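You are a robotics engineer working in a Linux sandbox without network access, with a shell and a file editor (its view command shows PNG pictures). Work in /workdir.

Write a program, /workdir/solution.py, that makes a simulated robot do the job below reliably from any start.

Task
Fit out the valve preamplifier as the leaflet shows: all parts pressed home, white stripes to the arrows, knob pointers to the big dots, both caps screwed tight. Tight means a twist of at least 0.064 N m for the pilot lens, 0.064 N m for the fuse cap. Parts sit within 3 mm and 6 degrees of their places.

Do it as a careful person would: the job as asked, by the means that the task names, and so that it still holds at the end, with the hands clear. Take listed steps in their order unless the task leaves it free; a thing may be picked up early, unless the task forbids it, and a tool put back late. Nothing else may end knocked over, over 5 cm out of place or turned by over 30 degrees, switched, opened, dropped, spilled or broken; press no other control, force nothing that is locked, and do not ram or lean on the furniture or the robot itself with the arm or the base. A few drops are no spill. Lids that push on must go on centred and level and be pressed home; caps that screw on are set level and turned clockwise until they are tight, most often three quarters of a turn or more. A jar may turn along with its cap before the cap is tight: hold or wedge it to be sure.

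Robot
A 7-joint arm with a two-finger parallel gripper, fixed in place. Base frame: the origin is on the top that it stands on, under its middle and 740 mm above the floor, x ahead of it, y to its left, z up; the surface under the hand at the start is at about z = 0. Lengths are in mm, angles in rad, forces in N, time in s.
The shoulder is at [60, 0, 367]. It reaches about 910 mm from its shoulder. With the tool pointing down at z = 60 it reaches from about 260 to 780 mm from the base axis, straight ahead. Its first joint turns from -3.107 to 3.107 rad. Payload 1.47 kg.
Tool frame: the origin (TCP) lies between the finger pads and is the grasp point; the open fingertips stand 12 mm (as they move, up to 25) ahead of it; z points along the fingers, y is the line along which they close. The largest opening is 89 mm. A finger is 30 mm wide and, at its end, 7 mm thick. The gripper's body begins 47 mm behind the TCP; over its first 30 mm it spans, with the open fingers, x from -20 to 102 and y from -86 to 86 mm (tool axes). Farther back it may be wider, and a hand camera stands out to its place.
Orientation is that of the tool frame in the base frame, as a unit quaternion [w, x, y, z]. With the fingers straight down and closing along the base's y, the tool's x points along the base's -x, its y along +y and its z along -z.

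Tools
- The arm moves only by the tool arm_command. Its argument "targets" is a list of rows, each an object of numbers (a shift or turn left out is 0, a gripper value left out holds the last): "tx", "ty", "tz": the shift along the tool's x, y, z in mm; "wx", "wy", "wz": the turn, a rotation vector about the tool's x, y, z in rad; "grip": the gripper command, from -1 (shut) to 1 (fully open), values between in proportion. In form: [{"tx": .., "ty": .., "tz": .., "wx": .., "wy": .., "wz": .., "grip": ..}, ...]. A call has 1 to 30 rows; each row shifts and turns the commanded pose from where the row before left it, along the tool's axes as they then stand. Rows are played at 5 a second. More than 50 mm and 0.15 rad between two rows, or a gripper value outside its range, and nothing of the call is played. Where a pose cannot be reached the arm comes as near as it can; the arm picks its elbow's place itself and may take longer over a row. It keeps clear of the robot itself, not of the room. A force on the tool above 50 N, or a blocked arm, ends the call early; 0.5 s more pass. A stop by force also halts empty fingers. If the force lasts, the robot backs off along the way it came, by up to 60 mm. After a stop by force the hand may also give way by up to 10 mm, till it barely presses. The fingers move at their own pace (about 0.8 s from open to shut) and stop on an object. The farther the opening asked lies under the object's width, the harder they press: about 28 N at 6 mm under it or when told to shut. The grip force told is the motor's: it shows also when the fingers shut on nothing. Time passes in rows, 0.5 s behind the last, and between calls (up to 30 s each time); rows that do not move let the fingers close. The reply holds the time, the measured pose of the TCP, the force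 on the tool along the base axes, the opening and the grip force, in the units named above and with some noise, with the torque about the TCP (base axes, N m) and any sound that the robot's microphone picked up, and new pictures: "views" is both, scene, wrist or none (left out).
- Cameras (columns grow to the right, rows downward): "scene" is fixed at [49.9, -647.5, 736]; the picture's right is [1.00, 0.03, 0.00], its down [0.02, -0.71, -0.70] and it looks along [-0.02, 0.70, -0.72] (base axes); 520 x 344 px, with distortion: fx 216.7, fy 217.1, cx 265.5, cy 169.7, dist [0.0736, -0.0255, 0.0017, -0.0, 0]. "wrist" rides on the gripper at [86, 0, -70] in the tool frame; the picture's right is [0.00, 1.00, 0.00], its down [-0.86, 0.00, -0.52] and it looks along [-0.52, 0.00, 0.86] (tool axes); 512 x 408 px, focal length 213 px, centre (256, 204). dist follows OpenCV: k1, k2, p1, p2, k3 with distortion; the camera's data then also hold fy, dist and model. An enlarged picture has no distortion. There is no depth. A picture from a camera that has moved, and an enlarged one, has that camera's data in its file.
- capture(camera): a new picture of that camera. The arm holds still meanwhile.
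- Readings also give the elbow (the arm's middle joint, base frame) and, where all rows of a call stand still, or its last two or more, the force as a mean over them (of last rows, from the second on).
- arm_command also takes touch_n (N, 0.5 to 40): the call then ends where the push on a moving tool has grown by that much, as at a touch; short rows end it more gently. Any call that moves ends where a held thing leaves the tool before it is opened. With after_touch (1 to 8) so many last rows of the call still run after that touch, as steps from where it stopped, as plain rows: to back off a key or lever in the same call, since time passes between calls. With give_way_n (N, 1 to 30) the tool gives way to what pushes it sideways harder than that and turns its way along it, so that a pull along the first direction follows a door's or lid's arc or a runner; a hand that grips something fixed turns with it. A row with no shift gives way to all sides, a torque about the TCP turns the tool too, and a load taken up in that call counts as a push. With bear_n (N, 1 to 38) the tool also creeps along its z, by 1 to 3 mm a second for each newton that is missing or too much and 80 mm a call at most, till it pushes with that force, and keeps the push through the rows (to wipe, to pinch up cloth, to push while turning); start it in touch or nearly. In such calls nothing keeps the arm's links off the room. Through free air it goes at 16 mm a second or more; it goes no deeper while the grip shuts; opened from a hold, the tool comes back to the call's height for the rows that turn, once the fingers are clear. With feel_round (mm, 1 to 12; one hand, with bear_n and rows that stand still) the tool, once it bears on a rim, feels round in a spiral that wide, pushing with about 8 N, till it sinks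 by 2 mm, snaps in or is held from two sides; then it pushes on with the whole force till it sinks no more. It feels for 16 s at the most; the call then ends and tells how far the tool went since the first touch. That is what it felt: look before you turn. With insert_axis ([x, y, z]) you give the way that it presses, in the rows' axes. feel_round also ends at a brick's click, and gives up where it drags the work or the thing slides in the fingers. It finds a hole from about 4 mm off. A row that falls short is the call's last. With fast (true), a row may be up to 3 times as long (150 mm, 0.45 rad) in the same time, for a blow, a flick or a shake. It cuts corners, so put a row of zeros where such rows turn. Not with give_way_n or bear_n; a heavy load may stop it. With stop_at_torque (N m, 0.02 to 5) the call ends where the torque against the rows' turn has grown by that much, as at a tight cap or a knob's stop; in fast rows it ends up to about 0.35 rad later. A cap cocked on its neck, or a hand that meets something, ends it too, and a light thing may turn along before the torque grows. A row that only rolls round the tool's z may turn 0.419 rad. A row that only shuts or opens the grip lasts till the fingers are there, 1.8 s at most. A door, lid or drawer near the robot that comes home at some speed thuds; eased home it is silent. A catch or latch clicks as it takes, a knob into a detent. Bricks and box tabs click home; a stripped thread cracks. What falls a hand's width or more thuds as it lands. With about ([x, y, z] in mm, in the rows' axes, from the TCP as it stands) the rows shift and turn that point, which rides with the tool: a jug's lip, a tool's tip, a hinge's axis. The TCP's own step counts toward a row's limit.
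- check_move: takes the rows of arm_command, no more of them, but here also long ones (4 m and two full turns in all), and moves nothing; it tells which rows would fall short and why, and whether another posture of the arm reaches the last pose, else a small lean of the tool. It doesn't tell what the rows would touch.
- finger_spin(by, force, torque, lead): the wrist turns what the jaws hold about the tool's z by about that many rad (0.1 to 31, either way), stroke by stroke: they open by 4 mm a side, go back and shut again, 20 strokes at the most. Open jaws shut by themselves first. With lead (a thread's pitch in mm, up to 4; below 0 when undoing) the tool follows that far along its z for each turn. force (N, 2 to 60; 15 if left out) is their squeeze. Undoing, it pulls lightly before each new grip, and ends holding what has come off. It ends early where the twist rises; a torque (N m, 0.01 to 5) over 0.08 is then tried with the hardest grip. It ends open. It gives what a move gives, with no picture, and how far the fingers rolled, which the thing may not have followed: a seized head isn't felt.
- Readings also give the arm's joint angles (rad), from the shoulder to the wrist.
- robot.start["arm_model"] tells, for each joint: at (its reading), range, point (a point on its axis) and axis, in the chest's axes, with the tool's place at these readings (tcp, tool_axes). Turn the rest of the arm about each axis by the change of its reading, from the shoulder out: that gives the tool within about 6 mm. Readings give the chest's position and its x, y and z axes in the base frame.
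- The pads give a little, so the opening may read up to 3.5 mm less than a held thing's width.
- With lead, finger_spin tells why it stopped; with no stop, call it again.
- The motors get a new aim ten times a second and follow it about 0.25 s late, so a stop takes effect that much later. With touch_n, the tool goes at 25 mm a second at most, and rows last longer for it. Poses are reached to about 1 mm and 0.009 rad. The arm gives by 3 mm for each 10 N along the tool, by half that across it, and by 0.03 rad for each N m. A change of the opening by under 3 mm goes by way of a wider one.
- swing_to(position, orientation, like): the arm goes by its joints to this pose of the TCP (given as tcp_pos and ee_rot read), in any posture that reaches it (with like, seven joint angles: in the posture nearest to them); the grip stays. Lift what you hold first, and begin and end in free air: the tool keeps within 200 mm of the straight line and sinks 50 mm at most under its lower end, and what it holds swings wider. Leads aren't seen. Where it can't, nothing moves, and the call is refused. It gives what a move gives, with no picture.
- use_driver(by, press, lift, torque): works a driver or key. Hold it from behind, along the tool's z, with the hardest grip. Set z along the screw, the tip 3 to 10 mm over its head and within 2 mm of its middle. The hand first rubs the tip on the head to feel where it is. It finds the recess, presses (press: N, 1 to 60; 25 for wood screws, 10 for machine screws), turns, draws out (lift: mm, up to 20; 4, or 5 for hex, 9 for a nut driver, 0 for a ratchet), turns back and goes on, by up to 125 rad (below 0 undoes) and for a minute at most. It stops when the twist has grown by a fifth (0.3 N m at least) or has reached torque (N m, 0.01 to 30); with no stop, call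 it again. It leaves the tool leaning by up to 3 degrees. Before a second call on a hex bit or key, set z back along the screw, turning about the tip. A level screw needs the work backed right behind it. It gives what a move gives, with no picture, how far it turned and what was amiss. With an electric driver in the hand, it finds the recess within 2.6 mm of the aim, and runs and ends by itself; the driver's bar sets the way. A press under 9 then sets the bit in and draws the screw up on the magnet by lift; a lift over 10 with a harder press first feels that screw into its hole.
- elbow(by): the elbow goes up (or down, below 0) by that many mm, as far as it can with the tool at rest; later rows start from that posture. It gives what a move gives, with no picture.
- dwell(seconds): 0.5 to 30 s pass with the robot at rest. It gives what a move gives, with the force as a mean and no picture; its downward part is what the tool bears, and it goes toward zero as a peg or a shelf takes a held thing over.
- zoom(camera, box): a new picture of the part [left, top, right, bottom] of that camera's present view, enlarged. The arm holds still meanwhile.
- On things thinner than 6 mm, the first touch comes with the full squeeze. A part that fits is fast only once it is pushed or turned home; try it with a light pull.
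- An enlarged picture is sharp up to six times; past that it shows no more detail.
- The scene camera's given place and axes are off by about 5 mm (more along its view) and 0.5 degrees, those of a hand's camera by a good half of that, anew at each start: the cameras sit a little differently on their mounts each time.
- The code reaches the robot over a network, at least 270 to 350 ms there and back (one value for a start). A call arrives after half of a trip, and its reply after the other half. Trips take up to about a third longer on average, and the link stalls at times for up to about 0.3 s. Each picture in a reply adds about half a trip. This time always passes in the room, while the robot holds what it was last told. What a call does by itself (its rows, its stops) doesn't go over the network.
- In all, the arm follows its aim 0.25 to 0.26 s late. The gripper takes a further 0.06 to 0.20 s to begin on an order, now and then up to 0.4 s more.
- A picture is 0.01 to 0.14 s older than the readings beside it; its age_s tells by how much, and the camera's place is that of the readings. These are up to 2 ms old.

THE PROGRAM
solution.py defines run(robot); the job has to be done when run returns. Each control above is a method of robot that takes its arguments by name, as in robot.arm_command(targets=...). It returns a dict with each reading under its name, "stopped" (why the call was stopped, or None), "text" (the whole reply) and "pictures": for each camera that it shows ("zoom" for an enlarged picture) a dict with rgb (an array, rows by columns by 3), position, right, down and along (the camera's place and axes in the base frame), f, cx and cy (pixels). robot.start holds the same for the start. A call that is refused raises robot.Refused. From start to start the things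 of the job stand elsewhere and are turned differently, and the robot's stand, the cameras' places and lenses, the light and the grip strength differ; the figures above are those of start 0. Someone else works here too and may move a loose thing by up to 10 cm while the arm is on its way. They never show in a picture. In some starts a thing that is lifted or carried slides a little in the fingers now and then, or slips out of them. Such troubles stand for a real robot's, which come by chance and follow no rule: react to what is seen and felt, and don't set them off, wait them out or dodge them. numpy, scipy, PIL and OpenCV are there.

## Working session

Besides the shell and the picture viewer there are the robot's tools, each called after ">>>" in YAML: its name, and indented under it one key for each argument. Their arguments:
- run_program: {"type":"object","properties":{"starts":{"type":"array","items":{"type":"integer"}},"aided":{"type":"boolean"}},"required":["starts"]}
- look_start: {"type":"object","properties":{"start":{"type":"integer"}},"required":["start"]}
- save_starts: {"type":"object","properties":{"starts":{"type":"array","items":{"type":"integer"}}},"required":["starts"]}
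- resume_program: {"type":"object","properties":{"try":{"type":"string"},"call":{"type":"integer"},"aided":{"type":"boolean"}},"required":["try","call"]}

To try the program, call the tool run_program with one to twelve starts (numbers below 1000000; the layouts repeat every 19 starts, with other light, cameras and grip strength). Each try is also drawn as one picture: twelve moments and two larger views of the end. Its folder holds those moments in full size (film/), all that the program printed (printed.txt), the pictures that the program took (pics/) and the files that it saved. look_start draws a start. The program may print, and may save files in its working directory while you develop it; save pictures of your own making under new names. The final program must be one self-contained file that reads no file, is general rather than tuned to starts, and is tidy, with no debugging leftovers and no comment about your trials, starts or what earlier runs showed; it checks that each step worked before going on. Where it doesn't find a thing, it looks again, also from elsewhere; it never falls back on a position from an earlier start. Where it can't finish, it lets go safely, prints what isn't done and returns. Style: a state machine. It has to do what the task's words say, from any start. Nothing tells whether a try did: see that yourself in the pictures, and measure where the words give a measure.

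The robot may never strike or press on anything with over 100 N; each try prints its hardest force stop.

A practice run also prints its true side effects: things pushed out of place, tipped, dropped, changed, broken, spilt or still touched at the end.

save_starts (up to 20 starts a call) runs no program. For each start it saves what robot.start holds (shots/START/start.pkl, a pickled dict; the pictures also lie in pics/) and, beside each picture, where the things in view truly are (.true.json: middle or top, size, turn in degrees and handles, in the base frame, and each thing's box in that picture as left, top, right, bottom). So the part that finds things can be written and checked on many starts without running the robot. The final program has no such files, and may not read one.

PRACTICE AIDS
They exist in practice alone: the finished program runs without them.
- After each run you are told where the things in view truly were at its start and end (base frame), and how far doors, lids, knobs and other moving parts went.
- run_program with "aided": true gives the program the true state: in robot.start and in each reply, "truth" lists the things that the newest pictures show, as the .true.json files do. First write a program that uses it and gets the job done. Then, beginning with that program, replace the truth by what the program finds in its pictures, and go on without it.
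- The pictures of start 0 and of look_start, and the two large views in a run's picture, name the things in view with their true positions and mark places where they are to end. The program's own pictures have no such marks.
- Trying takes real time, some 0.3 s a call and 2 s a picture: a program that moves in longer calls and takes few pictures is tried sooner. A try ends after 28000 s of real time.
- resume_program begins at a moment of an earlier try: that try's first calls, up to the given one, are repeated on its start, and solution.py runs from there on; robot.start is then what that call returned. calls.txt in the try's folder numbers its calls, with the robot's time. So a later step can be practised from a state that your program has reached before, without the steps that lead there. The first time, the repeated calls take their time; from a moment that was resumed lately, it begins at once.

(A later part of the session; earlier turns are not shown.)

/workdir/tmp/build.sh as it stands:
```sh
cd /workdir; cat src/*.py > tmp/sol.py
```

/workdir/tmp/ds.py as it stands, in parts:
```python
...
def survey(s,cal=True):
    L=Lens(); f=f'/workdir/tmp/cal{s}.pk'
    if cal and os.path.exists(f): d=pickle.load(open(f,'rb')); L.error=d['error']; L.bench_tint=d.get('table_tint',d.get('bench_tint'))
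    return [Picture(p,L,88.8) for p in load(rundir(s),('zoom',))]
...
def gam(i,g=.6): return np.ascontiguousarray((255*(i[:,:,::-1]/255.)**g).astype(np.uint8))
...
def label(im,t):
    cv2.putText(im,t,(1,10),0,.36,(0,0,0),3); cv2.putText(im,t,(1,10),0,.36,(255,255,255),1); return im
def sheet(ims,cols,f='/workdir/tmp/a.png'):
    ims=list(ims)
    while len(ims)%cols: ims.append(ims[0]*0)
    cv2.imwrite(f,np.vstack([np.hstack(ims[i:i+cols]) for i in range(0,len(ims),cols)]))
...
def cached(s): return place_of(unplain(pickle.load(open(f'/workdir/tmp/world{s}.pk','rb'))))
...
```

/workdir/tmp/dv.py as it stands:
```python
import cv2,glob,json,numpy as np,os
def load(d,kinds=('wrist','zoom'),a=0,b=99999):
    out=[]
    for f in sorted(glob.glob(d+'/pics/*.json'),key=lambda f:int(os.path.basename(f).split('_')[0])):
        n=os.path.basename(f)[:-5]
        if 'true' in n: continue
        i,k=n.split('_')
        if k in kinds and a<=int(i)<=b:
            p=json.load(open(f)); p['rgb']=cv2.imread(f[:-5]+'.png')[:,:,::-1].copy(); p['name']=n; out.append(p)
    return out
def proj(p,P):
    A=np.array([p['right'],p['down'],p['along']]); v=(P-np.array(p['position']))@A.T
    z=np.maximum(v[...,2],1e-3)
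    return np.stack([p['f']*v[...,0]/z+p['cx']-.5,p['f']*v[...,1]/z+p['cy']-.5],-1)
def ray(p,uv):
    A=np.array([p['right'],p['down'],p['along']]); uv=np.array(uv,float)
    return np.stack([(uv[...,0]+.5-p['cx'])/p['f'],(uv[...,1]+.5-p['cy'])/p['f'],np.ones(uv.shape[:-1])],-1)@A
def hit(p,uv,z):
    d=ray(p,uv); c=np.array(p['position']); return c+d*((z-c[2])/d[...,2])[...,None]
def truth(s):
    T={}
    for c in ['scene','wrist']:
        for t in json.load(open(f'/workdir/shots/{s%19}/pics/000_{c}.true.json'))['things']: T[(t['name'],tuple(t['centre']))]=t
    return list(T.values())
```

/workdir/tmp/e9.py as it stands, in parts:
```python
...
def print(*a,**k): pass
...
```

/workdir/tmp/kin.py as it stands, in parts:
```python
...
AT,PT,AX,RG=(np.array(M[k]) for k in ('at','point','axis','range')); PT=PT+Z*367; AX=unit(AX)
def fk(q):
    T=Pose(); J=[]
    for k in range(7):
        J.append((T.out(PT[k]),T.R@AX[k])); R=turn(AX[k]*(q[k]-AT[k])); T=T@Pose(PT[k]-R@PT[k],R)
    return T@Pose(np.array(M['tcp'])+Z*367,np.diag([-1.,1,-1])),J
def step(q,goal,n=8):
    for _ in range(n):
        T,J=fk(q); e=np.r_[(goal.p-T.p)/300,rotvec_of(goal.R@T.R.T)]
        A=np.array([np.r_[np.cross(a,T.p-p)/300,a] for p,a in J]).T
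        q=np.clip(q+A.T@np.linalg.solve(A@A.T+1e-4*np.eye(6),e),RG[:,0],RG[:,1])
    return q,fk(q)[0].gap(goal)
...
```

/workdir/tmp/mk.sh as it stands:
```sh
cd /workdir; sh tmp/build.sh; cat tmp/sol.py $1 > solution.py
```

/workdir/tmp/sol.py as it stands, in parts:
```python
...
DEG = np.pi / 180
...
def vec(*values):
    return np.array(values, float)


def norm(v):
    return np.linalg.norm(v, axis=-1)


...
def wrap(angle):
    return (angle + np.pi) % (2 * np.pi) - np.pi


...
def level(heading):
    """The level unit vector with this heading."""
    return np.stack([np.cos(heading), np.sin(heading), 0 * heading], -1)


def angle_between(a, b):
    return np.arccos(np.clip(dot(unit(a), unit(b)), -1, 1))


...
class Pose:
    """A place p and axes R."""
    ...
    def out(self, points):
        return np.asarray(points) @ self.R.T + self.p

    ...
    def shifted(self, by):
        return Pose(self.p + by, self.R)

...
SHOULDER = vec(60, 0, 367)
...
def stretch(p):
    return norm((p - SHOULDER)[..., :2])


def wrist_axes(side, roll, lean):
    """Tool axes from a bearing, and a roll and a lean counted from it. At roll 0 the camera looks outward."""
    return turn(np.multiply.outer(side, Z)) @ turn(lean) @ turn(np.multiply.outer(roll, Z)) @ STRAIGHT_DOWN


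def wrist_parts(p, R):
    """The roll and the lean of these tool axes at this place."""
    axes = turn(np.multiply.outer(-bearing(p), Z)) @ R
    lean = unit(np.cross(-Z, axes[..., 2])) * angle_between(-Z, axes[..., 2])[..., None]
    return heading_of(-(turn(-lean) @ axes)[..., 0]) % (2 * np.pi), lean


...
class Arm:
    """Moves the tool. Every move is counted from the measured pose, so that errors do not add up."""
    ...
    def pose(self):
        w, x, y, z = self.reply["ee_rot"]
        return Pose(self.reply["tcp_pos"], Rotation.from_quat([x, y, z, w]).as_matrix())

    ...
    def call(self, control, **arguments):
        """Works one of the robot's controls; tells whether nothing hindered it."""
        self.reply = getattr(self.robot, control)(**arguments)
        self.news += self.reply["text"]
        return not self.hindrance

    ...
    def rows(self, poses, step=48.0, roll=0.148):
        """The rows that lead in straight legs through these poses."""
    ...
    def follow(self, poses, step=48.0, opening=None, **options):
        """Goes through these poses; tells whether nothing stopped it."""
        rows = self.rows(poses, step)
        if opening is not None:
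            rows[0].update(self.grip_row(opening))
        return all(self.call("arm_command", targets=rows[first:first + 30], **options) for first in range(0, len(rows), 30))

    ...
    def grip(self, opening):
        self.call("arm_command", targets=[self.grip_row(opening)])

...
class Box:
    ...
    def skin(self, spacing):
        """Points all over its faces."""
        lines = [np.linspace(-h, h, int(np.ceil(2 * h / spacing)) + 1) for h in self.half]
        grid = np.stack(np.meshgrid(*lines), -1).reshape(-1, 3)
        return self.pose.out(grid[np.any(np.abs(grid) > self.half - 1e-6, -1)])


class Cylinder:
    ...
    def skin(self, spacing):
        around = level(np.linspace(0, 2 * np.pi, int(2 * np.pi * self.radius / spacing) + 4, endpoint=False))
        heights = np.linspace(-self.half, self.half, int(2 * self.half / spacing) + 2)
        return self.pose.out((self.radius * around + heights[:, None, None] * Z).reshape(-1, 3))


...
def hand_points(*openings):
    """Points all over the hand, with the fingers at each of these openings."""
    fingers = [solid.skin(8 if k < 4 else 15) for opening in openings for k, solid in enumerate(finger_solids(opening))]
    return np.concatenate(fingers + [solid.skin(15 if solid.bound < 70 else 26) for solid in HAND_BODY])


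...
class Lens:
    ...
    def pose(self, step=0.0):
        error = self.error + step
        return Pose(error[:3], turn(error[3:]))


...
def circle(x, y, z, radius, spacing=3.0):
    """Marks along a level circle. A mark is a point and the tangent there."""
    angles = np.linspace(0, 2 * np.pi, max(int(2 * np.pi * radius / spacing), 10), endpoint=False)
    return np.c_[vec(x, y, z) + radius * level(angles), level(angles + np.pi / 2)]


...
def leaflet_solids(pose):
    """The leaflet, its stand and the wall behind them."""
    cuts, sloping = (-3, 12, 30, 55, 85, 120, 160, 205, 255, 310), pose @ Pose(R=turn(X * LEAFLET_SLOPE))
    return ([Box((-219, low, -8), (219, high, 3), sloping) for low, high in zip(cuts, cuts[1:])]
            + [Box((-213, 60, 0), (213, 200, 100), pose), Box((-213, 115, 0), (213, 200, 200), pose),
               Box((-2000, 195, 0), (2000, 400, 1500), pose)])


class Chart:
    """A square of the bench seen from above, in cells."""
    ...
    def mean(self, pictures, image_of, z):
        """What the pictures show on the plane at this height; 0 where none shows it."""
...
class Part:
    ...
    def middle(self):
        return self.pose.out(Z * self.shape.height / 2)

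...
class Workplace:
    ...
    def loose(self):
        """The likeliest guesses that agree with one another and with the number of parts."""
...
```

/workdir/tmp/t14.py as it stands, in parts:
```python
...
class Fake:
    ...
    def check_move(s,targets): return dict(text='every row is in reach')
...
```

View /workdir/tmp/a.png

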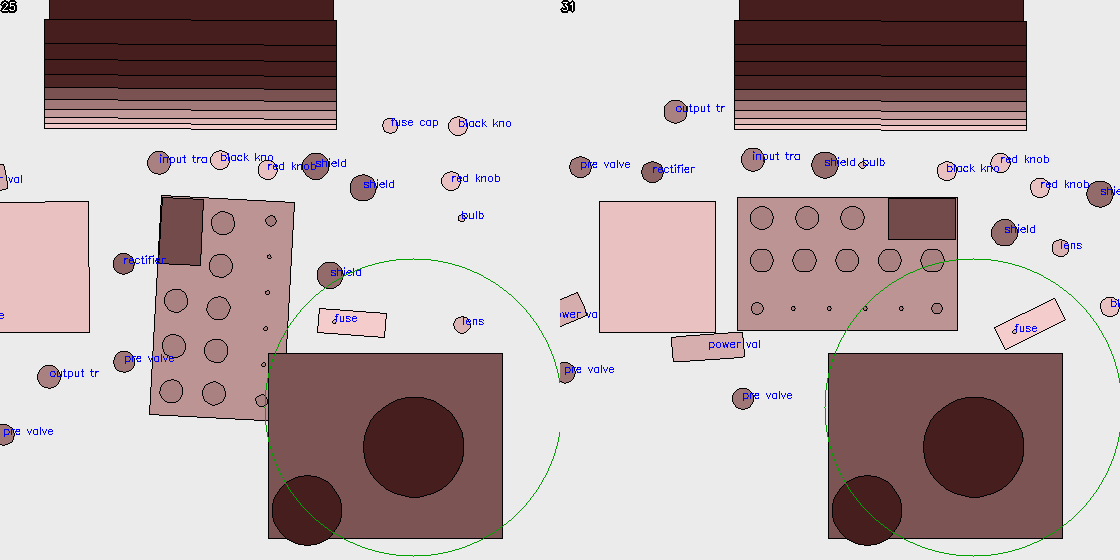

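```bash
cd /workdir; export OMP_NUM_THREADS=1 OPENBLAS_NUM_THREADS=1; cat > tmp/t52.py <<'EOF'
from kin import *
print(PT.round(0),AX.round(2),RG)
r=np.random.default_rng(0)
for goal in (Pose((208,55,93),wrist_axes(.35,np.pi,0*Z)),):
    sols=[]
    for k in range(300):
        q=r.uniform(RG[:,0],RG[:,1]); q[0]=r.uniform(-1.2,1.9); q[1]=r.uniform(-1.2,1.2)
        q,g=step(q,goal,30)
        if g[0]<.5 and g[1]<.01:
            T,J=fk(q); sols.append((q,J[3][0],J[5][0]))
    sols.sort(key=lambda s:s[0][3])
    for q,e,w in sols[::max(len(sols)//30,1)]: print(q,'elbow',e.round(),'wrist',w.round(),'span %.0f'%norm(w-SHOULDER))
EOF
python3 tmp/t52.py; ls runs/022*; grep -c . runs/022*/printed.txt; head -c 1500 runs/022*/printed.txt
```

```text
[[  60.    0.  367.]
 [  60.    0.  367.]
 [  53.    4.  660.]
 [  99.  -21.  661.]
 [ 405. -185.  610.]
 [ 405. -185.  610.]
 [ 472. -220.  513.]] [[ 0.    0.    1.  ]
 [ 0.5   0.86  0.  ]
 [-0.02  0.01  1.  ]
 [ 0.47  0.88 -0.  ]
 [ 0.82 -0.44 -0.36]
 [ 0.47  0.88  0.  ]
 [-0.    0.   -1.  ]] [[-3.05  3.05]
 [-2.02  2.06]
 [-3.05  3.05]
 [-0.05  3.16]
 [-3.05  3.05]
 [-1.66  3.11]
 [-3.05  3.05]]
[-2.6  -0.09  2.92  2.82 -3.05 -0.24  3.03] elbow [132.  30. 654.] wrist [282.  73. 340.] span 235
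[ 0.58  0.09 -0.27  2.82 -3.04 -0.24  3.01] elbow [132.  30. 654.] wrist [282.  71. 340.] span 235
[-3.05 -0.09 -2.82  2.82  3.02 -0.24 -2.97] elbow [134.  23. 654.] wrist [274.  93. 340.] span 235
[-0.02  0.09  0.45  2.82  2.97 -0.24 -2.9 ] elbow [135.  21. 654.] wrist [271.  97. 340.] span 234
[-0.15  0.1   0.61  2.83  2.9  -0.24 -2.8 ] elbow [135.  19. 654.] wrist [267. 103. 340.] span 233
[ 2.83 -0.11 -2.33  2.83  2.81 -0.24 -2.68] elbow [136.  15. 654.] wrist [260. 110. 340.] span 230
[ 2.74 -0.12 -2.22  2.84  2.75 -0.25 -2.59] elbow [137.  13. 654.] wrist [255. 115. 340.] span 228
[ 2.74 -0.12 -2.22  2.84  2.75 -0.25 -2.59] elbow [137.  13. 654.] wrist [255. 115. 340.] span 228
[ 2.7  -0.12 -2.17  2.85  2.72 -0.25 -2.56] elbow [137.  12. 654.] wrist [253. 116. 340.] span 227
[ 1.15  0.12 -0.98  2.85 -2.72 -0.25  2.56] elbow [126.  41. 654.] wrist [282.  38. 340.] span 227
[-0.5   0.13  1.05  2.85  2.68 -0.25 -2.49] elbow [138.  10. 654.] wrist [249. 119. 340.] span 225
[ 1.29  0.14 -1.15  2.86 -2.61 -0.26  2.42] elbow [124.  46. 654.] wrist [279.  27. 340.] span 222
[ 2.52 -0.15 -1.93  2.87  2.57 -0.26 -2.35] elbow [139.   4. 654.] wrist [239. 124. 340.] span 220
[ 2.5  -0.15 -1.9   2.87  2.55 -0.26 -2.32] elbow [139.   3. 654.] wrist [237. 125. 340.] span 219
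[-1.72 -0.17  1.8   2.89 -2.46 -0.27  2.22] elbow [120.  54. 654.] wrist [272.  14. 340.] span 214
[-1.65 -0.2   1.7   2.91 -2.37 -0.28  2.1 ] elbow [117.  60. 653.] wrist [266.   6. 340.] span 208
[ 1.59  0.28 -1.59  2.96 -2.16 -0.33  1.84] elbow [111.  80. 649.] wrist [252.  -7. 340.] span 194
[-1.53 -0.32  1.52  2.98 -2.08 -0.37  1.75] elbow [108.  92. 646.] wrist [246. -11. 340.] span 188
[-0.93  0.46  1.65  3.02  1.89 -0.49 -1.54] elbow [178. -71. 631.] wrist [180. 126. 340.] span 176
[-1.    1.68  1.38  3.04  1.37 -1.66 -1.46] elbow [ 259. -217.  325.] wrist [174. 123. 340.] span 170
[-1.    1.68  1.38  3.04  1.37 -1.66 -1.46] elbow [ 259. -217.  325.] wrist [174. 123. 340.] span 170
[-1.    1.68  1.38  3.04  1.37 -1.66 -1.46] elbow [ 259. -217.  325.] wrist [174. 123. 340.] span 170
[-1.43 -1.68  1.76  3.04 -1.37 -1.66  1.47] elbow [ 69. 295. 326.] wrist [227. -19. 340.] span 170
[-1.43 -1.68  1.76  3.04 -1.37 -1.66  1.47] elbow [ 69. 295. 326.] wrist [227. -19. 340.] span 170
[ 1.72  1.68 -1.38  3.04 -1.37 -1.66  1.47] elbow [ 69. 295. 325.] wrist [227. -19. 340.] span 170
[ 1.72  1.68 -1.38  3.04 -1.37 -1.66  1.47] elbow [ 69. 295. 326.] wrist [227. -19. 340.] span 170
[ 2.14 -1.68 -1.76  3.04  1.37 -1.66 -1.46] elbow [ 259. -217.  325.] wrist [174. 123. 340.] span 170
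[ 2.14 -1.68 -1.76  3.04  1.37 -1.66 -1.46] elbow [ 259. -217.  325.] wrist [174. 123. 340.] span 170
[ 1.71  1.67 -1.38  3.04 -1.37 -1.65  1.47] elbow [ 70. 295. 329.] wrist [226. -19. 340.] span 170
[ 2.16 -1.52 -1.73  3.04  1.42 -1.5  -1.43] elbow [ 266. -215.  374.] wrist [172. 122. 340.] span 168
[ 1.69  1.49 -1.42  3.05 -1.43 -1.47  1.43] elbow [ 78. 297. 384.] wrist [224. -19. 340.] span 167
[-1.48 -1.23  1.66  3.05 -1.51 -1.22  1.4 ] elbow [ 88. 281. 462.] wrist [222. -20. 340.] span 165
calls.txt
film
film.png
pics
printed.txt
scan.pk
solution.py
0
```

```bash
cd /workdir; cat > tmp/e10.py <<'EOF'


def run(robot):
    arm=Arm(robot)
    def say(tag):
        t=arm.reply['text']; extra=[l for l in t.split('\n') if not l.startswith(('t:','tcp_pos','ee_rot','ft_force','moment','width','grip_force','joint angles','elbow','chest','mean force'))]
        print(tag,arm.pose.p.round(),'r%.0f'%stretch(arm.pose.p),'tilt %.1f'%(angle_between(arm.pose.R[:,2],-Z)/DEG),np.round(arm.reply['joint angles'],2).tolist(),np.round(arm.reply['elbow']),' '.join(extra)[:230])
    def at(r,side,z,roll): return Pose(SHOULDER*vec(1,1,0)+r*level(side)+z*Z,wrist_axes(side,roll,0*Z))
    def swing(rest,like):
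        x,y,z,w=Rotation.from_matrix(rest.R).as_quat()
        try: arm.call('swing_to',position=rest.p.tolist(),orientation=[w,x,y,z],like=like); say('swing')
        except robot.Refused as e: print('refused',e)
    arm.grip(30)
    for flip,r,side,roll in ((0,158,.355,np.pi/2),(1,158,.355,1.2),(1,158,.355,-1.2),(0,199,-.79,np.pi/2),(0,208,.93,4.7)):
        print('---',flip,r,side,roll)
        roll%=2*np.pi
        rest=at(340,side,330,roll)
        arm.follow([arm.pose.shifted(Z*(330-arm.pose.p[2]))]); 
        if not flip: swing(rest,[side,-0.3,0,2.1,0,1.3,np.pi-roll])
        else:
            s=np.sign(np.pi-roll); swing(rest,[side,0,0,2.2,2.8*s,-1.0,-wrap(roll)])
        arm.follow([at(300,side,220,roll)]); say('300')
        for rr in (240,200,r):
            if rr>=r: arm.follow([at(rr,side,220,roll)],20.); say('in')
        for z in (170,128):
            arm.follow([at(r,side,z,roll)],10.); say('down')
        print('check',robot.check_move(targets=arm.rows([at(r,side,93,roll)]))['text'][:300])
        if norm(arm.pose.p-at(r,side,128,roll).p)<4:
            arm.call('finger_spin',by=4.0,force=10); say('spin'); arm.grip(30)
        arm.follow([arm.pose.shifted(Z*90)],20.); arm.follow([at(320,side,260,wrist_parts(arm.pose.p,arm.pose.R)[0])],30.); say('out')
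EOF
sh tmp/mk.sh tmp/e10.py
```

```text
(no output)
```

>>> run_program:
  starts: [31]
  aided: true

```text
start 31: the program ran to its end; ended at 118 s after 61 calls; force stops 0; side effects: none; picture: runs/023_start31/film.png
truly, at the start (base frame, mm): preamplifier chassis middle [275.0, 190.0, 56.0], turned -90.0 degrees; cartridge fuse middle [174.0, -61.0, 16.0], turned 116.0 degrees; short glass valve middle [72.0, 346.0, 39.0], turned 28.0 degrees; short glass valve middle [112.0, 614.0, 39.0], turned 40.0 degrees; short glass valve middle [420.0, 590.0, 39.0], turned -84.0 degrees; tall glass valve middle [194.0, 635.0, 21.0], turned 24.0 degrees; tall glass valve middle [150.0, 398.0, 19.0], turned 5.0 degrees; rectifier glass valve middle [413.0, 482.0, 47.0], turned -63.0 degrees; input transformer middle [431.0, 331.0, 35.0], turned 70.0 degrees; output transformer middle [503.0, 448.0, 35.0], turned 148.0 degrees; valve shield middle [322.0, -46.0, 43.0], turned -164.0 degrees; valve shield middle [423.0, 224.0, 43.0], turned 71.0 degrees; valve shield middle [379.0, -189.0, 43.0], turned 113.0 degrees; pointer knob middle [414.0, 41.0, 10.0], turned -76.0 degrees; pointer knob middle [427.0, -40.0, 10.0], turned -175.0 degrees; pointer knob middle [390.0, -100.0, 10.0], turned 94.0 degrees
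truly, at the end (base frame, mm): preamplifier chassis middle [275.0, 190.0, 56.0], turned -90.0 degrees; cartridge fuse middle [174.0, -61.0, 16.0], turned 116.0 degrees; short glass valve middle [72.0, 346.0, 39.0], turned 28.0 degrees; short glass valve middle [112.0, 614.0, 39.0], turned 40.0 degrees; short glass valve middle [420.0, 590.0, 39.0], turned -84.0 degrees; tall glass valve middle [194.0, 635.0, 21.0], turned 24.0 degrees; tall glass valve middle [150.0, 398.0, 19.0], turned 5.0 degrees; rectifier glass valve middle [413.0, 482.0, 47.0], turned -63.0 degrees; input transformer middle [431.0, 331.0, 35.0], turned 70.0 degrees; output transformer middle [503.0, 448.0, 35.0], turned 148.0 degrees; valve shield middle [322.0, -46.0, 43.0], turned -164.0 degrees; valve shield middle [423.0, 224.0, 43.0], turned 71.0 degrees; valve shield middle [379.0, -189.0, 43.0], turned 113.0 degrees; pointer knob middle [414.0, 41.0, 10.0], turned -76.0 degrees; pointer knob middle [427.0, -40.0, 10.0], turned -175.0 degrees; pointer knob middle [390.0, -100.0, 10.0], turned 94.0 degrees
llow a turn about the tool's z of: [2.443, -5.585]
in [ 201. -143.  219.] r200 tilt 0.2 [-1.32, -1.09, 0.63, 3.04, 0.6, 1.17, 1.1] [ 29. 242. 536.] joints allow a turn about the tool's z of: [0.698, 0.0]
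in [ 200. -141.  221.] r199 tilt 0.2 [-1.31, -1.11, 0.62, 3.04, 0.6, 1.18, 1.11] [ 29. 243. 535.] joints allow a turn about the tool's z of: [0.698, 0.0]
down [ 200. -140.  208.] r198 tilt 0.3 [-1.3, -1.07, 0.65, 3.07, 0.63, 1.13, 1.11] [ 26. 237. 542.] out of reach, approached as far as the arm can: row 2 (row 2: the arm would meet the robot's body; short by 5.0 mm and 0.0 rad) joints allow a turn about the tool's z of: [0.0, 0.0]
down [ 200. -140.  208.] r198 tilt 0.2 [-1.3, -1.08, 0.65, 3.07, 0.63, 1.13, 1.11] [ 28. 240. 544.] out of reach, approached as far as the arm can: row 1 (row 1: the arm would meet the robot's body; short by 9.0 mm and 0.0 rad) joints allow a turn about the tool's z of: [0.0, 0.0]
check would fall short: row 1, 2, 3 (row 1: the arm would meet the robot's body; short by 37.0 mm and 0.0 rad; another posture of the arm reaches the last pose)
out [ 285. -226.  260.] r319 tilt 0.3 [-1.6, -0.59, 0.78, 2.63, 0.48, 1.02, 1.18] [100. 131. 631.] joints allow a turn about the tool's z of: [2.443, -5.585]
--- 0 208 0.93 4.7
swing [263. 272. 330.] r340 tilt 0.2 [0.92, -0.45, 0.02, 2.46, 0.0, 1.13, -1.56] [ 12. -65. 653.] 
300 [241. 241. 219.] r302 tilt 0.3 [0.91, -0.41, 0.01, 2.78, 0.01, 0.78, -1.57] [ 18. -57. 654.] joints allow a turn about the tool's z of: [5.061, -2.269]
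in [203. 192. 220.] r239 tilt 0.2 [0.92, -0.71, 0.02, 2.96, 0.01, 0.89, -1.57] [ -35. -122.  625.] joints allow a turn about the tool's z of: [3.84, -2.443]
in [184. 166. 219.] r207 tilt 0.3 [0.92, -0.9, 0.02, 3.06, 0.01, 0.99, -1.56] [ -60. -157.  594.] joints allow a turn about the tool's z of: [4.189, -2.443]
down [183. 168. 172.] r208 tilt 0.2 [0.93, -0.73, 0.01, 3.13, 0.02, 0.74, -1.56] [ -38. -120.  622.] joints allow a turn about the tool's z of: [2.443, -2.269]
down [186. 168. 128.] r209 tilt 0.3 [0.92, -0.44, 0.0, 3.16, 0.02, 0.43, -1.58] [ 12. -61. 654.] joints allow a turn about the tool's z of: [1.92, -2.269]
check every row is in reach
spin [186. 167. 128.] r209 tilt 0.3 [0.92, -0.45, 0.0, 3.16, 0.02, 0.43, -1.57] [ 11. -66. 654.] fingers rolled: 0.0 strokes: 0 stopped: the jaws are shut, and hold nothing
out [252. 256. 260.] r320 tilt 0.5 [0.84, -0.42, 0.09, 2.65, 0.04, 0.92, -1.6] [  8. -49. 657.] joints allow a turn about the tool's z of: [4.712, -2.443]
```

```bash
cd /workdir; head -42 runs/023_start31/printed.txt | cut -c1-330
```

```text
--- 0 158 0.355 1.5707963267948966
swing [379. 118. 330.] r340 tilt 0.1 [0.05, -0.46, 0.27, 2.46, 0.13, 1.13, 1.46] [-25.  10. 650.] 
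300 [341. 101. 221.] r299 tilt 0.0 [0.07, -0.44, 0.29, 2.78, 0.17, 0.8, 1.43] [-24.   8. 654.] joints allow a turn about the tool's z of: [2.094, -5.411]
in [285.  85. 219.] r240 tilt 0.2 [0.15, -0.72, 0.24, 2.96, 0.2, 0.89, 1.42] [-94. -13. 619.] joints allow a turn about the tool's z of: [1.92, -5.585]
in [248.  71. 220.] r201 tilt 0.2 [0.18, -0.96, 0.22, 3.06, 0.21, 1.04, 1.42] [-148.  -25.  578.] joints allow a turn about the tool's z of: [1.571, -5.585]
in [209.  54. 220.] r159 tilt 0.1 [0.05, -1.35, 0.38, 3.16, 0.39, 1.32, 1.26] [-214.    5.  480.] joints allow a turn about the tool's z of: [0.175, -4.189]
down [209.  54. 220.] r159 tilt 0.2 [0.05, -1.34, 0.38, 3.16, 0.39, 1.32, 1.26] [-215.    4.  480.] out of reach, approached as far as the arm can: row 1 (row 1: the arm would meet the robot's body; short by 10.0 mm and 0.0 rad) joints allow a turn about the tool's z of: [0.175, -4.189]
down [209.  54. 220.] r159 tilt 0.2 [0.05, -1.34, 0.38, 3.16, 0.39, 1.32, 1.26] [-215.    4.  480.] out of reach, approached as far as the arm can: row 1 (row 1: the arm would meet the robot's body; short by 9.0 mm and 0.0 rad) joints allow a turn about the tool's z of: [0.175, -4.189]
check would fall short: row 1, 2, 3 (row 1: the arm would meet the robot's body; short by 41.0 mm and 0.0 rad; another posture of the arm reaches the last pose)
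out [362. 114. 257.] r322 tilt 0.2 [-0.22, -0.48, 0.57, 2.64, 0.31, 0.94, 1.32] [-27.  50. 645.] joints allow a turn about the tool's z of: [2.094, -5.411]
--- 1 158 0.355 1.2
swing [378. 119. 330.] r340 tilt 0.2 [-0.54, 0.12, 0.97, 1.95, 3.03, -1.13, -1.08] [138.   4. 654.] 
300 [344. 101. 218.] r302 tilt 0.2 [-0.52, 0.16, 0.94, 2.26, 2.96, -0.79, -1.02] [149.  -4. 651.] joints allow a turn about the tool's z of: [4.189, -3.142]
in [282.  86. 222.] r238 tilt 0.2 [-1.6, 0.24, 2.11, 2.5, 2.84, -0.78, -0.82] [104. -48. 659.] joints allow a turn about the tool's z of: [4.014, -3.316]
in [249.  71. 220.] r202 tilt 0.4 [-1.7, 0.38, 2.29, 2.64, 2.74, -0.81, -0.65] [ 89. -81. 651.] joints allow a turn about the tool's z of: [4.014, -3.316]
in [208.  54. 220.] r157 tilt 0.3 [-1.83, 0.56, 2.47, 2.79, 2.7, -0.86, -0.54] [  60. -124.  638.] joints allow a turn about the tool's z of: [0.175, 0.0]
down [208.  54. 169.] r158 tilt 0.3 [-1.77, 0.38, 2.34, 2.84, 2.68, -0.62, -0.56] [ 82. -79. 653.] joints allow a turn about the tool's z of: [0.698, -0.175]
down [208.  55. 130.] r158 tilt 0.3 [-1.72, 0.14, 2.21, 2.84, 2.84, -0.41, -0.77] [100. -17. 662.] joints allow a turn about the tool's z of: [0.524, 0.0]
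check would fall short: row 1 (row 1: the arm would meet the robot's body; short by 36.0 mm and 0.0 rad; another posture of the arm reaches the last pose)
spin [207.  55. 130.] r157 tilt 0.5 [-1.74, 0.16, 2.24, 2.85, 2.81, -0.4, -0.74] [ 99. -20. 662.] fingers rolled: 0.0 strokes: 0 stopped: the jaws are shut, and hold nothing
out [360. 111. 263.] r320 tilt 0.2 [-0.84, 0.28, 1.38, 2.15, 2.81, -0.96, -0.83] [156. -34. 646.] joints allow a turn about the tool's z of: [4.014, -2.967]
--- 1 158 0.355 -1.2
swing [379. 118. 330.] r340 tilt 0.2 [1.24, 0.13, -0.96, 1.94, -3.03, -1.13, 1.07] [124.  50. 654.] 
300 [340. 102. 222.] r298 tilt 0.2 [1.29, 0.14, -1.01, 2.27, -2.97, -0.8, 1.0] [122.  54. 655.] joints allow a turn about the tool's z of: [3.142, -4.014]
in [285.  85. 218.] r241 tilt 0.4 [2.26, 0.24, -2.03, 2.5, -2.84, -0.77, 0.84] [ 68.  67. 658.] joints allow a turn about the tool's z of: [3.316, -4.014]
in [248.  70. 220.] r201 tilt 0.2 [2.41, 0.4, -2.28, 2.64, -2.72, -0.82, 0.63] [ 23.  88. 649.] joints allow a turn about the tool's z of: [3.316, -4.014]
in [209.  55. 219.] r159 tilt 0.2 [2.48, 0.58, -2.44, 2.79, -2.66, -0.87, 0.48] [-16. 104. 636.] joints allow a turn about the tool's z of: [1.396, -0.698]
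down [208.  56. 170.] r158 tilt 0.1 [2.42, 0.41, -2.32, 2.85, -2.63, -0.65, 0.48] [ 20.  85. 652.] joints allow a turn about the tool's z of: [3.491, -0.873]
down [208.  54. 130.] r157 tilt 0.3 [2.22, 0.23, -2.07, 2.86, -2.67, -0.43, 0.55] [ 72.  58. 658.] joints allow a turn about the tool's z of: [3.491, -0.698]
check every row is in reach
spin [208.  54. 130.] r157 tilt 0.3 [2.22, 0.23, -2.07, 2.86, -2.67, -0.43, 0.55] [ 69.  62. 658.] fingers rolled: 0.0 strokes: 0 stopped: the jaws are shut, and hold nothing
out [360. 111. 258.] r320 tilt 0.4 [1.57, 0.39, -1.47, 2.17, -2.67, -0.99, 0.67] [111. 114. 638.] joints allow a turn about the tool's z of: [3.142, -4.014]
--- 0 199 -0.79 1.5707963267948966
swing [ 299. -241.  330.] r340 tilt 0.1 [-1.13, -0.47, 0.3, 2.46, 0.15, 1.14, 1.44] [ 38.  85. 650.] 
300 [ 271. -213.  218.] r299 tilt 0.3 [-1.09, -0.44, 0.32, 2.78, 0.19, 0.79, 1.43] [ 37.  77. 653.] joints allow a turn about the tool's z of: [2.269, -5.411]
in [ 230. -172.  222.] r241 tilt 0.5 [-1.03, -0.73, 0.26, 2.96, 0.23, 0.9, 1.39] [ -9. 141. 618.] joints allow a turn about the tool's z of: [2.443, -5.585]
in [ 201. -143.  219.] r200 tilt 0.2 [-1.32, -1.09, 0.63, 3.04, 0.6, 1.17, 1.1] [ 29. 242. 536.] joints allow a turn about the tool's z of: [0.698, 0.0]
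in [ 200. -141.  221.] r199 tilt 0.2 [-1.31, -1.11, 0.62, 3.04, 0.6, 1.18, 1.11] [ 29. 243. 535.] joints allow a turn about the tool's z of: [0.698, 0.0]
down [ 200. -140.  208.] r198 tilt 0.3 [-1.3, -1.07, 0.65, 3.07, 0.63, 1.13, 1.11] [ 26. 237. 542.] out of reach, approached as far as the arm can: row 2 (row 2: the arm would meet the robot's body; short by 5.0 mm and 0.0 rad) joints allow a turn about the tool's z of: [0.0, 0.0]
down [ 200. -140.  208.] r198 tilt 0.2 [-1.3, -1.08, 0.65, 3.07, 0.63, 1.13, 1.11] [ 28. 240. 544.] out of reach, approached as far as the arm can: row 1 (row 1: the arm would meet the robot's body; short by 9.0 mm and 0.0 rad) joints allow a turn about the tool's z of: [0.0, 0.0]
check would fall short: row 1, 2, 3 (row 1: the arm would meet the robot's body; short by 37.0 mm and 0.0 rad; another posture of the arm reaches the last pose)
out [ 285. -226.  260.] r319 tilt 0.3 [-1.6, -0.59, 0.78, 2.63, 0.48, 1.02, 1.18] [100. 131. 631.] joints allow a turn about the tool's z of: [2.443, -5.585]
```

```bash
cd /workdir; ls runs/023_start31/film; python3 -c "
import cv2,glob,numpy as np
f=sorted(glob.glob('runs/023_start31/film/*')); ims=[cv2.imread(x) for x in f]; print([i.shape for i in ims][:3])
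cv2.imwrite('tmp/a.png',np.hstack([cv2.resize(ims[k],None,fx=1,fy=1) for k in (3,6)]))"
```

```text
00_0s.png
01_14s.png
02_21s.png
03_34s.png
04_47s.png
05_57s.png
06_70s.png
07_76s.png
08_89s.png
09_101s.png
10_108s.png
11_118s.png
[(400, 640, 3), (400, 640, 3), (400, 640, 3)]
```

View /workdir/tmp/a.png

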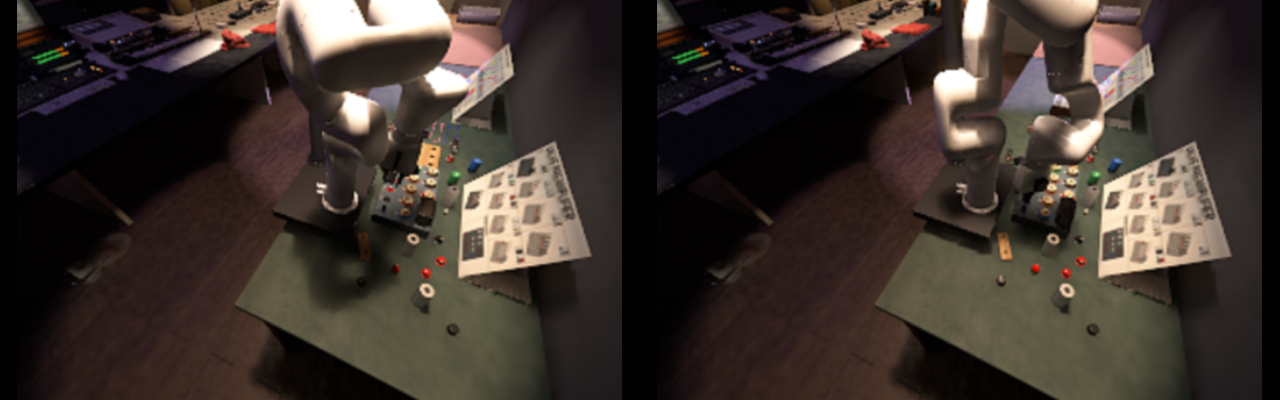

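```bash
cd /workdir; export OMP_NUM_THREADS=1 OPENBLAS_NUM_THREADS=1; cat > tmp/t53.py <<'EOF'
from ds import *
ims=[]
for s in map(int,sys.argv[1:]):
    P=survey(s); w=cached(s); ch=Chart(vec(300,100,0),1000,5.0)
    im=np.dstack([ch.mean(P,lambda p:p.rgb[...,k].astype(np.float32),0) for k in range(3)]); im=gam(np.clip(im,0,255))
    f=lambda p:((p[:,:2]-ch.corner[:2])/5).round().astype(np.int32)
    for so in leaflet_solids(w.leaflet)[:-1:4]: cv2.polylines(im,[cv2.convexHull(f(so.skin(999)))],True,(0,255,255))
    for p in w.loose(): cv2.circle(im,tuple(map(int,f(p.middle[None])[0])),2,(255,0,255),-1)
    ims.append(label(np.ascontiguousarray(im.transpose(1,0,2)[::-1,::-1][60:330]),str(s-19)))
sheet(ims,3)
EOF
python3 tmp/t53.py 19 20 21 23 26 31 32 33 36
```

```text
(no output)
```

View /workdir/tmp/a.png

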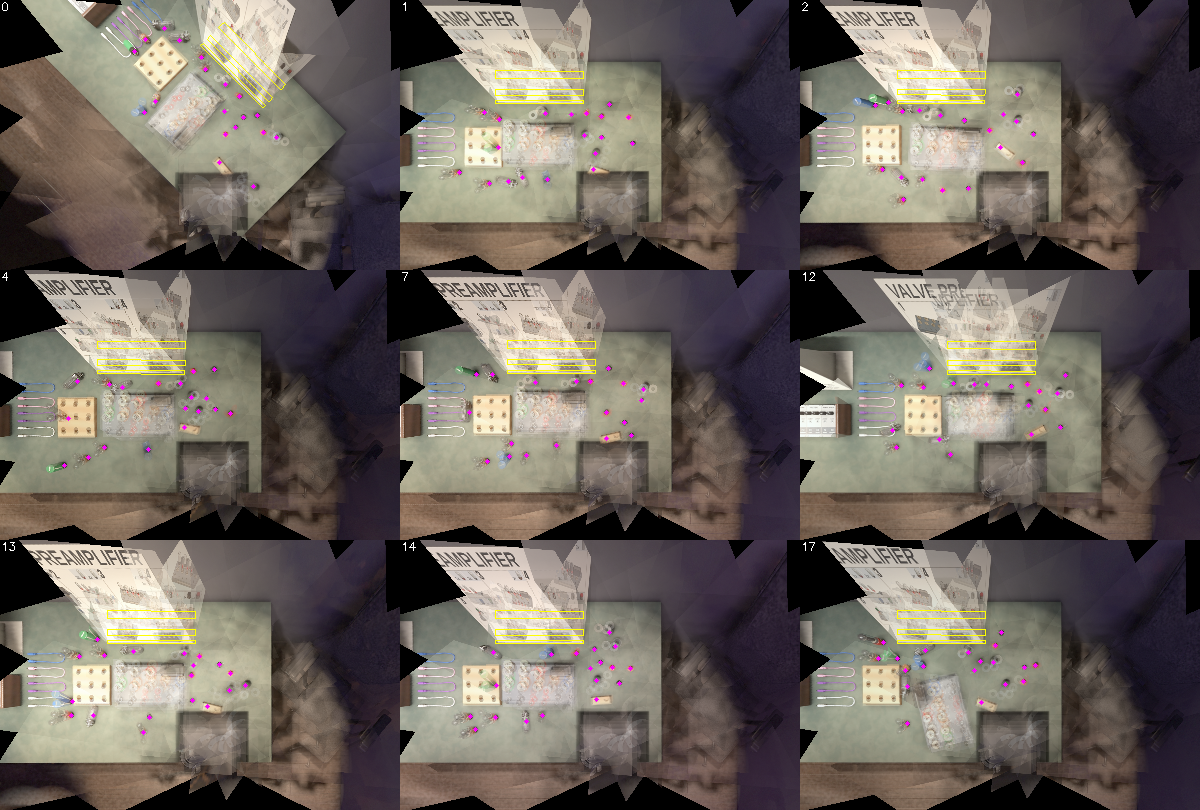

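```bash
cd /workdir; export OMP_NUM_THREADS=1 OPENBLAS_NUM_THREADS=1; cat > tmp/t54.py <<'EOF'
from kin import *
for r,z,roll in ((380,400,4.3),(340,330,5.08),(300,330,5.),(300,400,4.3),(260,330,5.),(260,400,4.3)):
    g=Pose(SHOULDER*vec(1,1,0)+r*X+z*Z,wrist_axes(0.,roll,0*Z))
    a,ga=step(vec(0,-.3,0,2.1,0,1.3,np.pi-roll),g,40); b,gb=step(vec(0,0,0,2.2,-2.8,-1,2*np.pi-roll),g,40)
    P=[fk(a+(b-a)*t)[0] for t in np.linspace(0,1,21)]; H=np.array([p.out(hand_points(30)) for p in P])
    print(r,z,a,b,np.round(ga,2),np.round(gb,2),'tcp dev %.0f'%max(norm(p.p-g.p) for p in P),'max x %.0f'%H[...,0].max(),'min z %.0f'%H[...,2].min(),'y',H[...,1].min().round(),H[...,1].max().round())
EOF
python3 tmp/t54.py; grep -h "swing_to" runs/021_start*/texts.txt | cut -d'|' -f2 | sort | uniq -c
```

```text
380 400 [-0.   -0.34 -0.    2.17  0.    1.31 -1.16] [ 0.21  0.19 -0.25  1.61 -3.05 -1.35  1.94] [0. 0.] [10.47  0.04] tcp dev 322 max x 715 min z 370 y -106.0 213.0
340 330 [-0.   -0.44 -0.    2.46  0.    1.13 -1.94] [ 0.13  0.07 -0.13  1.94 -3.05 -1.12  1.19] [0. 0.] [19.46  0.08] tcp dev 282 max x 659 min z 301 y -90.0 216.0
300 330 [-0.   -0.6  -0.    2.57  0.    1.17 -1.86] [-0.1  -0.06  0.1   2.09 -3.05 -1.1   1.28] [0. 0.] [20.61  0.08] tcp dev 282 max x 619 min z 301 y -91.0 219.0
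300 400 [-0.   -0.62 -0.    2.38  0.    1.38 -1.16] [-0.13 -0.09  0.12  1.93 -3.05 -1.3   1.97] [0. 0.] [19.46  0.08] tcp dev 322 max x 634 min z 371 y -111.0 222.0
260 330 [-0.   -0.77 -0.    2.67  0.    1.24 -1.86] [-0.24 -0.2   0.21  2.24 -3.05 -1.1   1.22] [0. 0.] [10.73  0.04] tcp dev 285 max x 583 min z 299 y -100.0 211.0
260 400 [-0.   -0.77 -0.    2.47  0.    1.44 -1.16] [-0.24 -0.23  0.2   2.07 -3.05 -1.3   1.92] [0. 0.] [10.56  0.04] tcp dev 326 max x 597 min z 369 y -121.0 217.0
     86  
      4  hardest press of base, trunk or arm so far: 38 N stops so far: 1
      6  stops so far: 1, the hardest at 50 N
```

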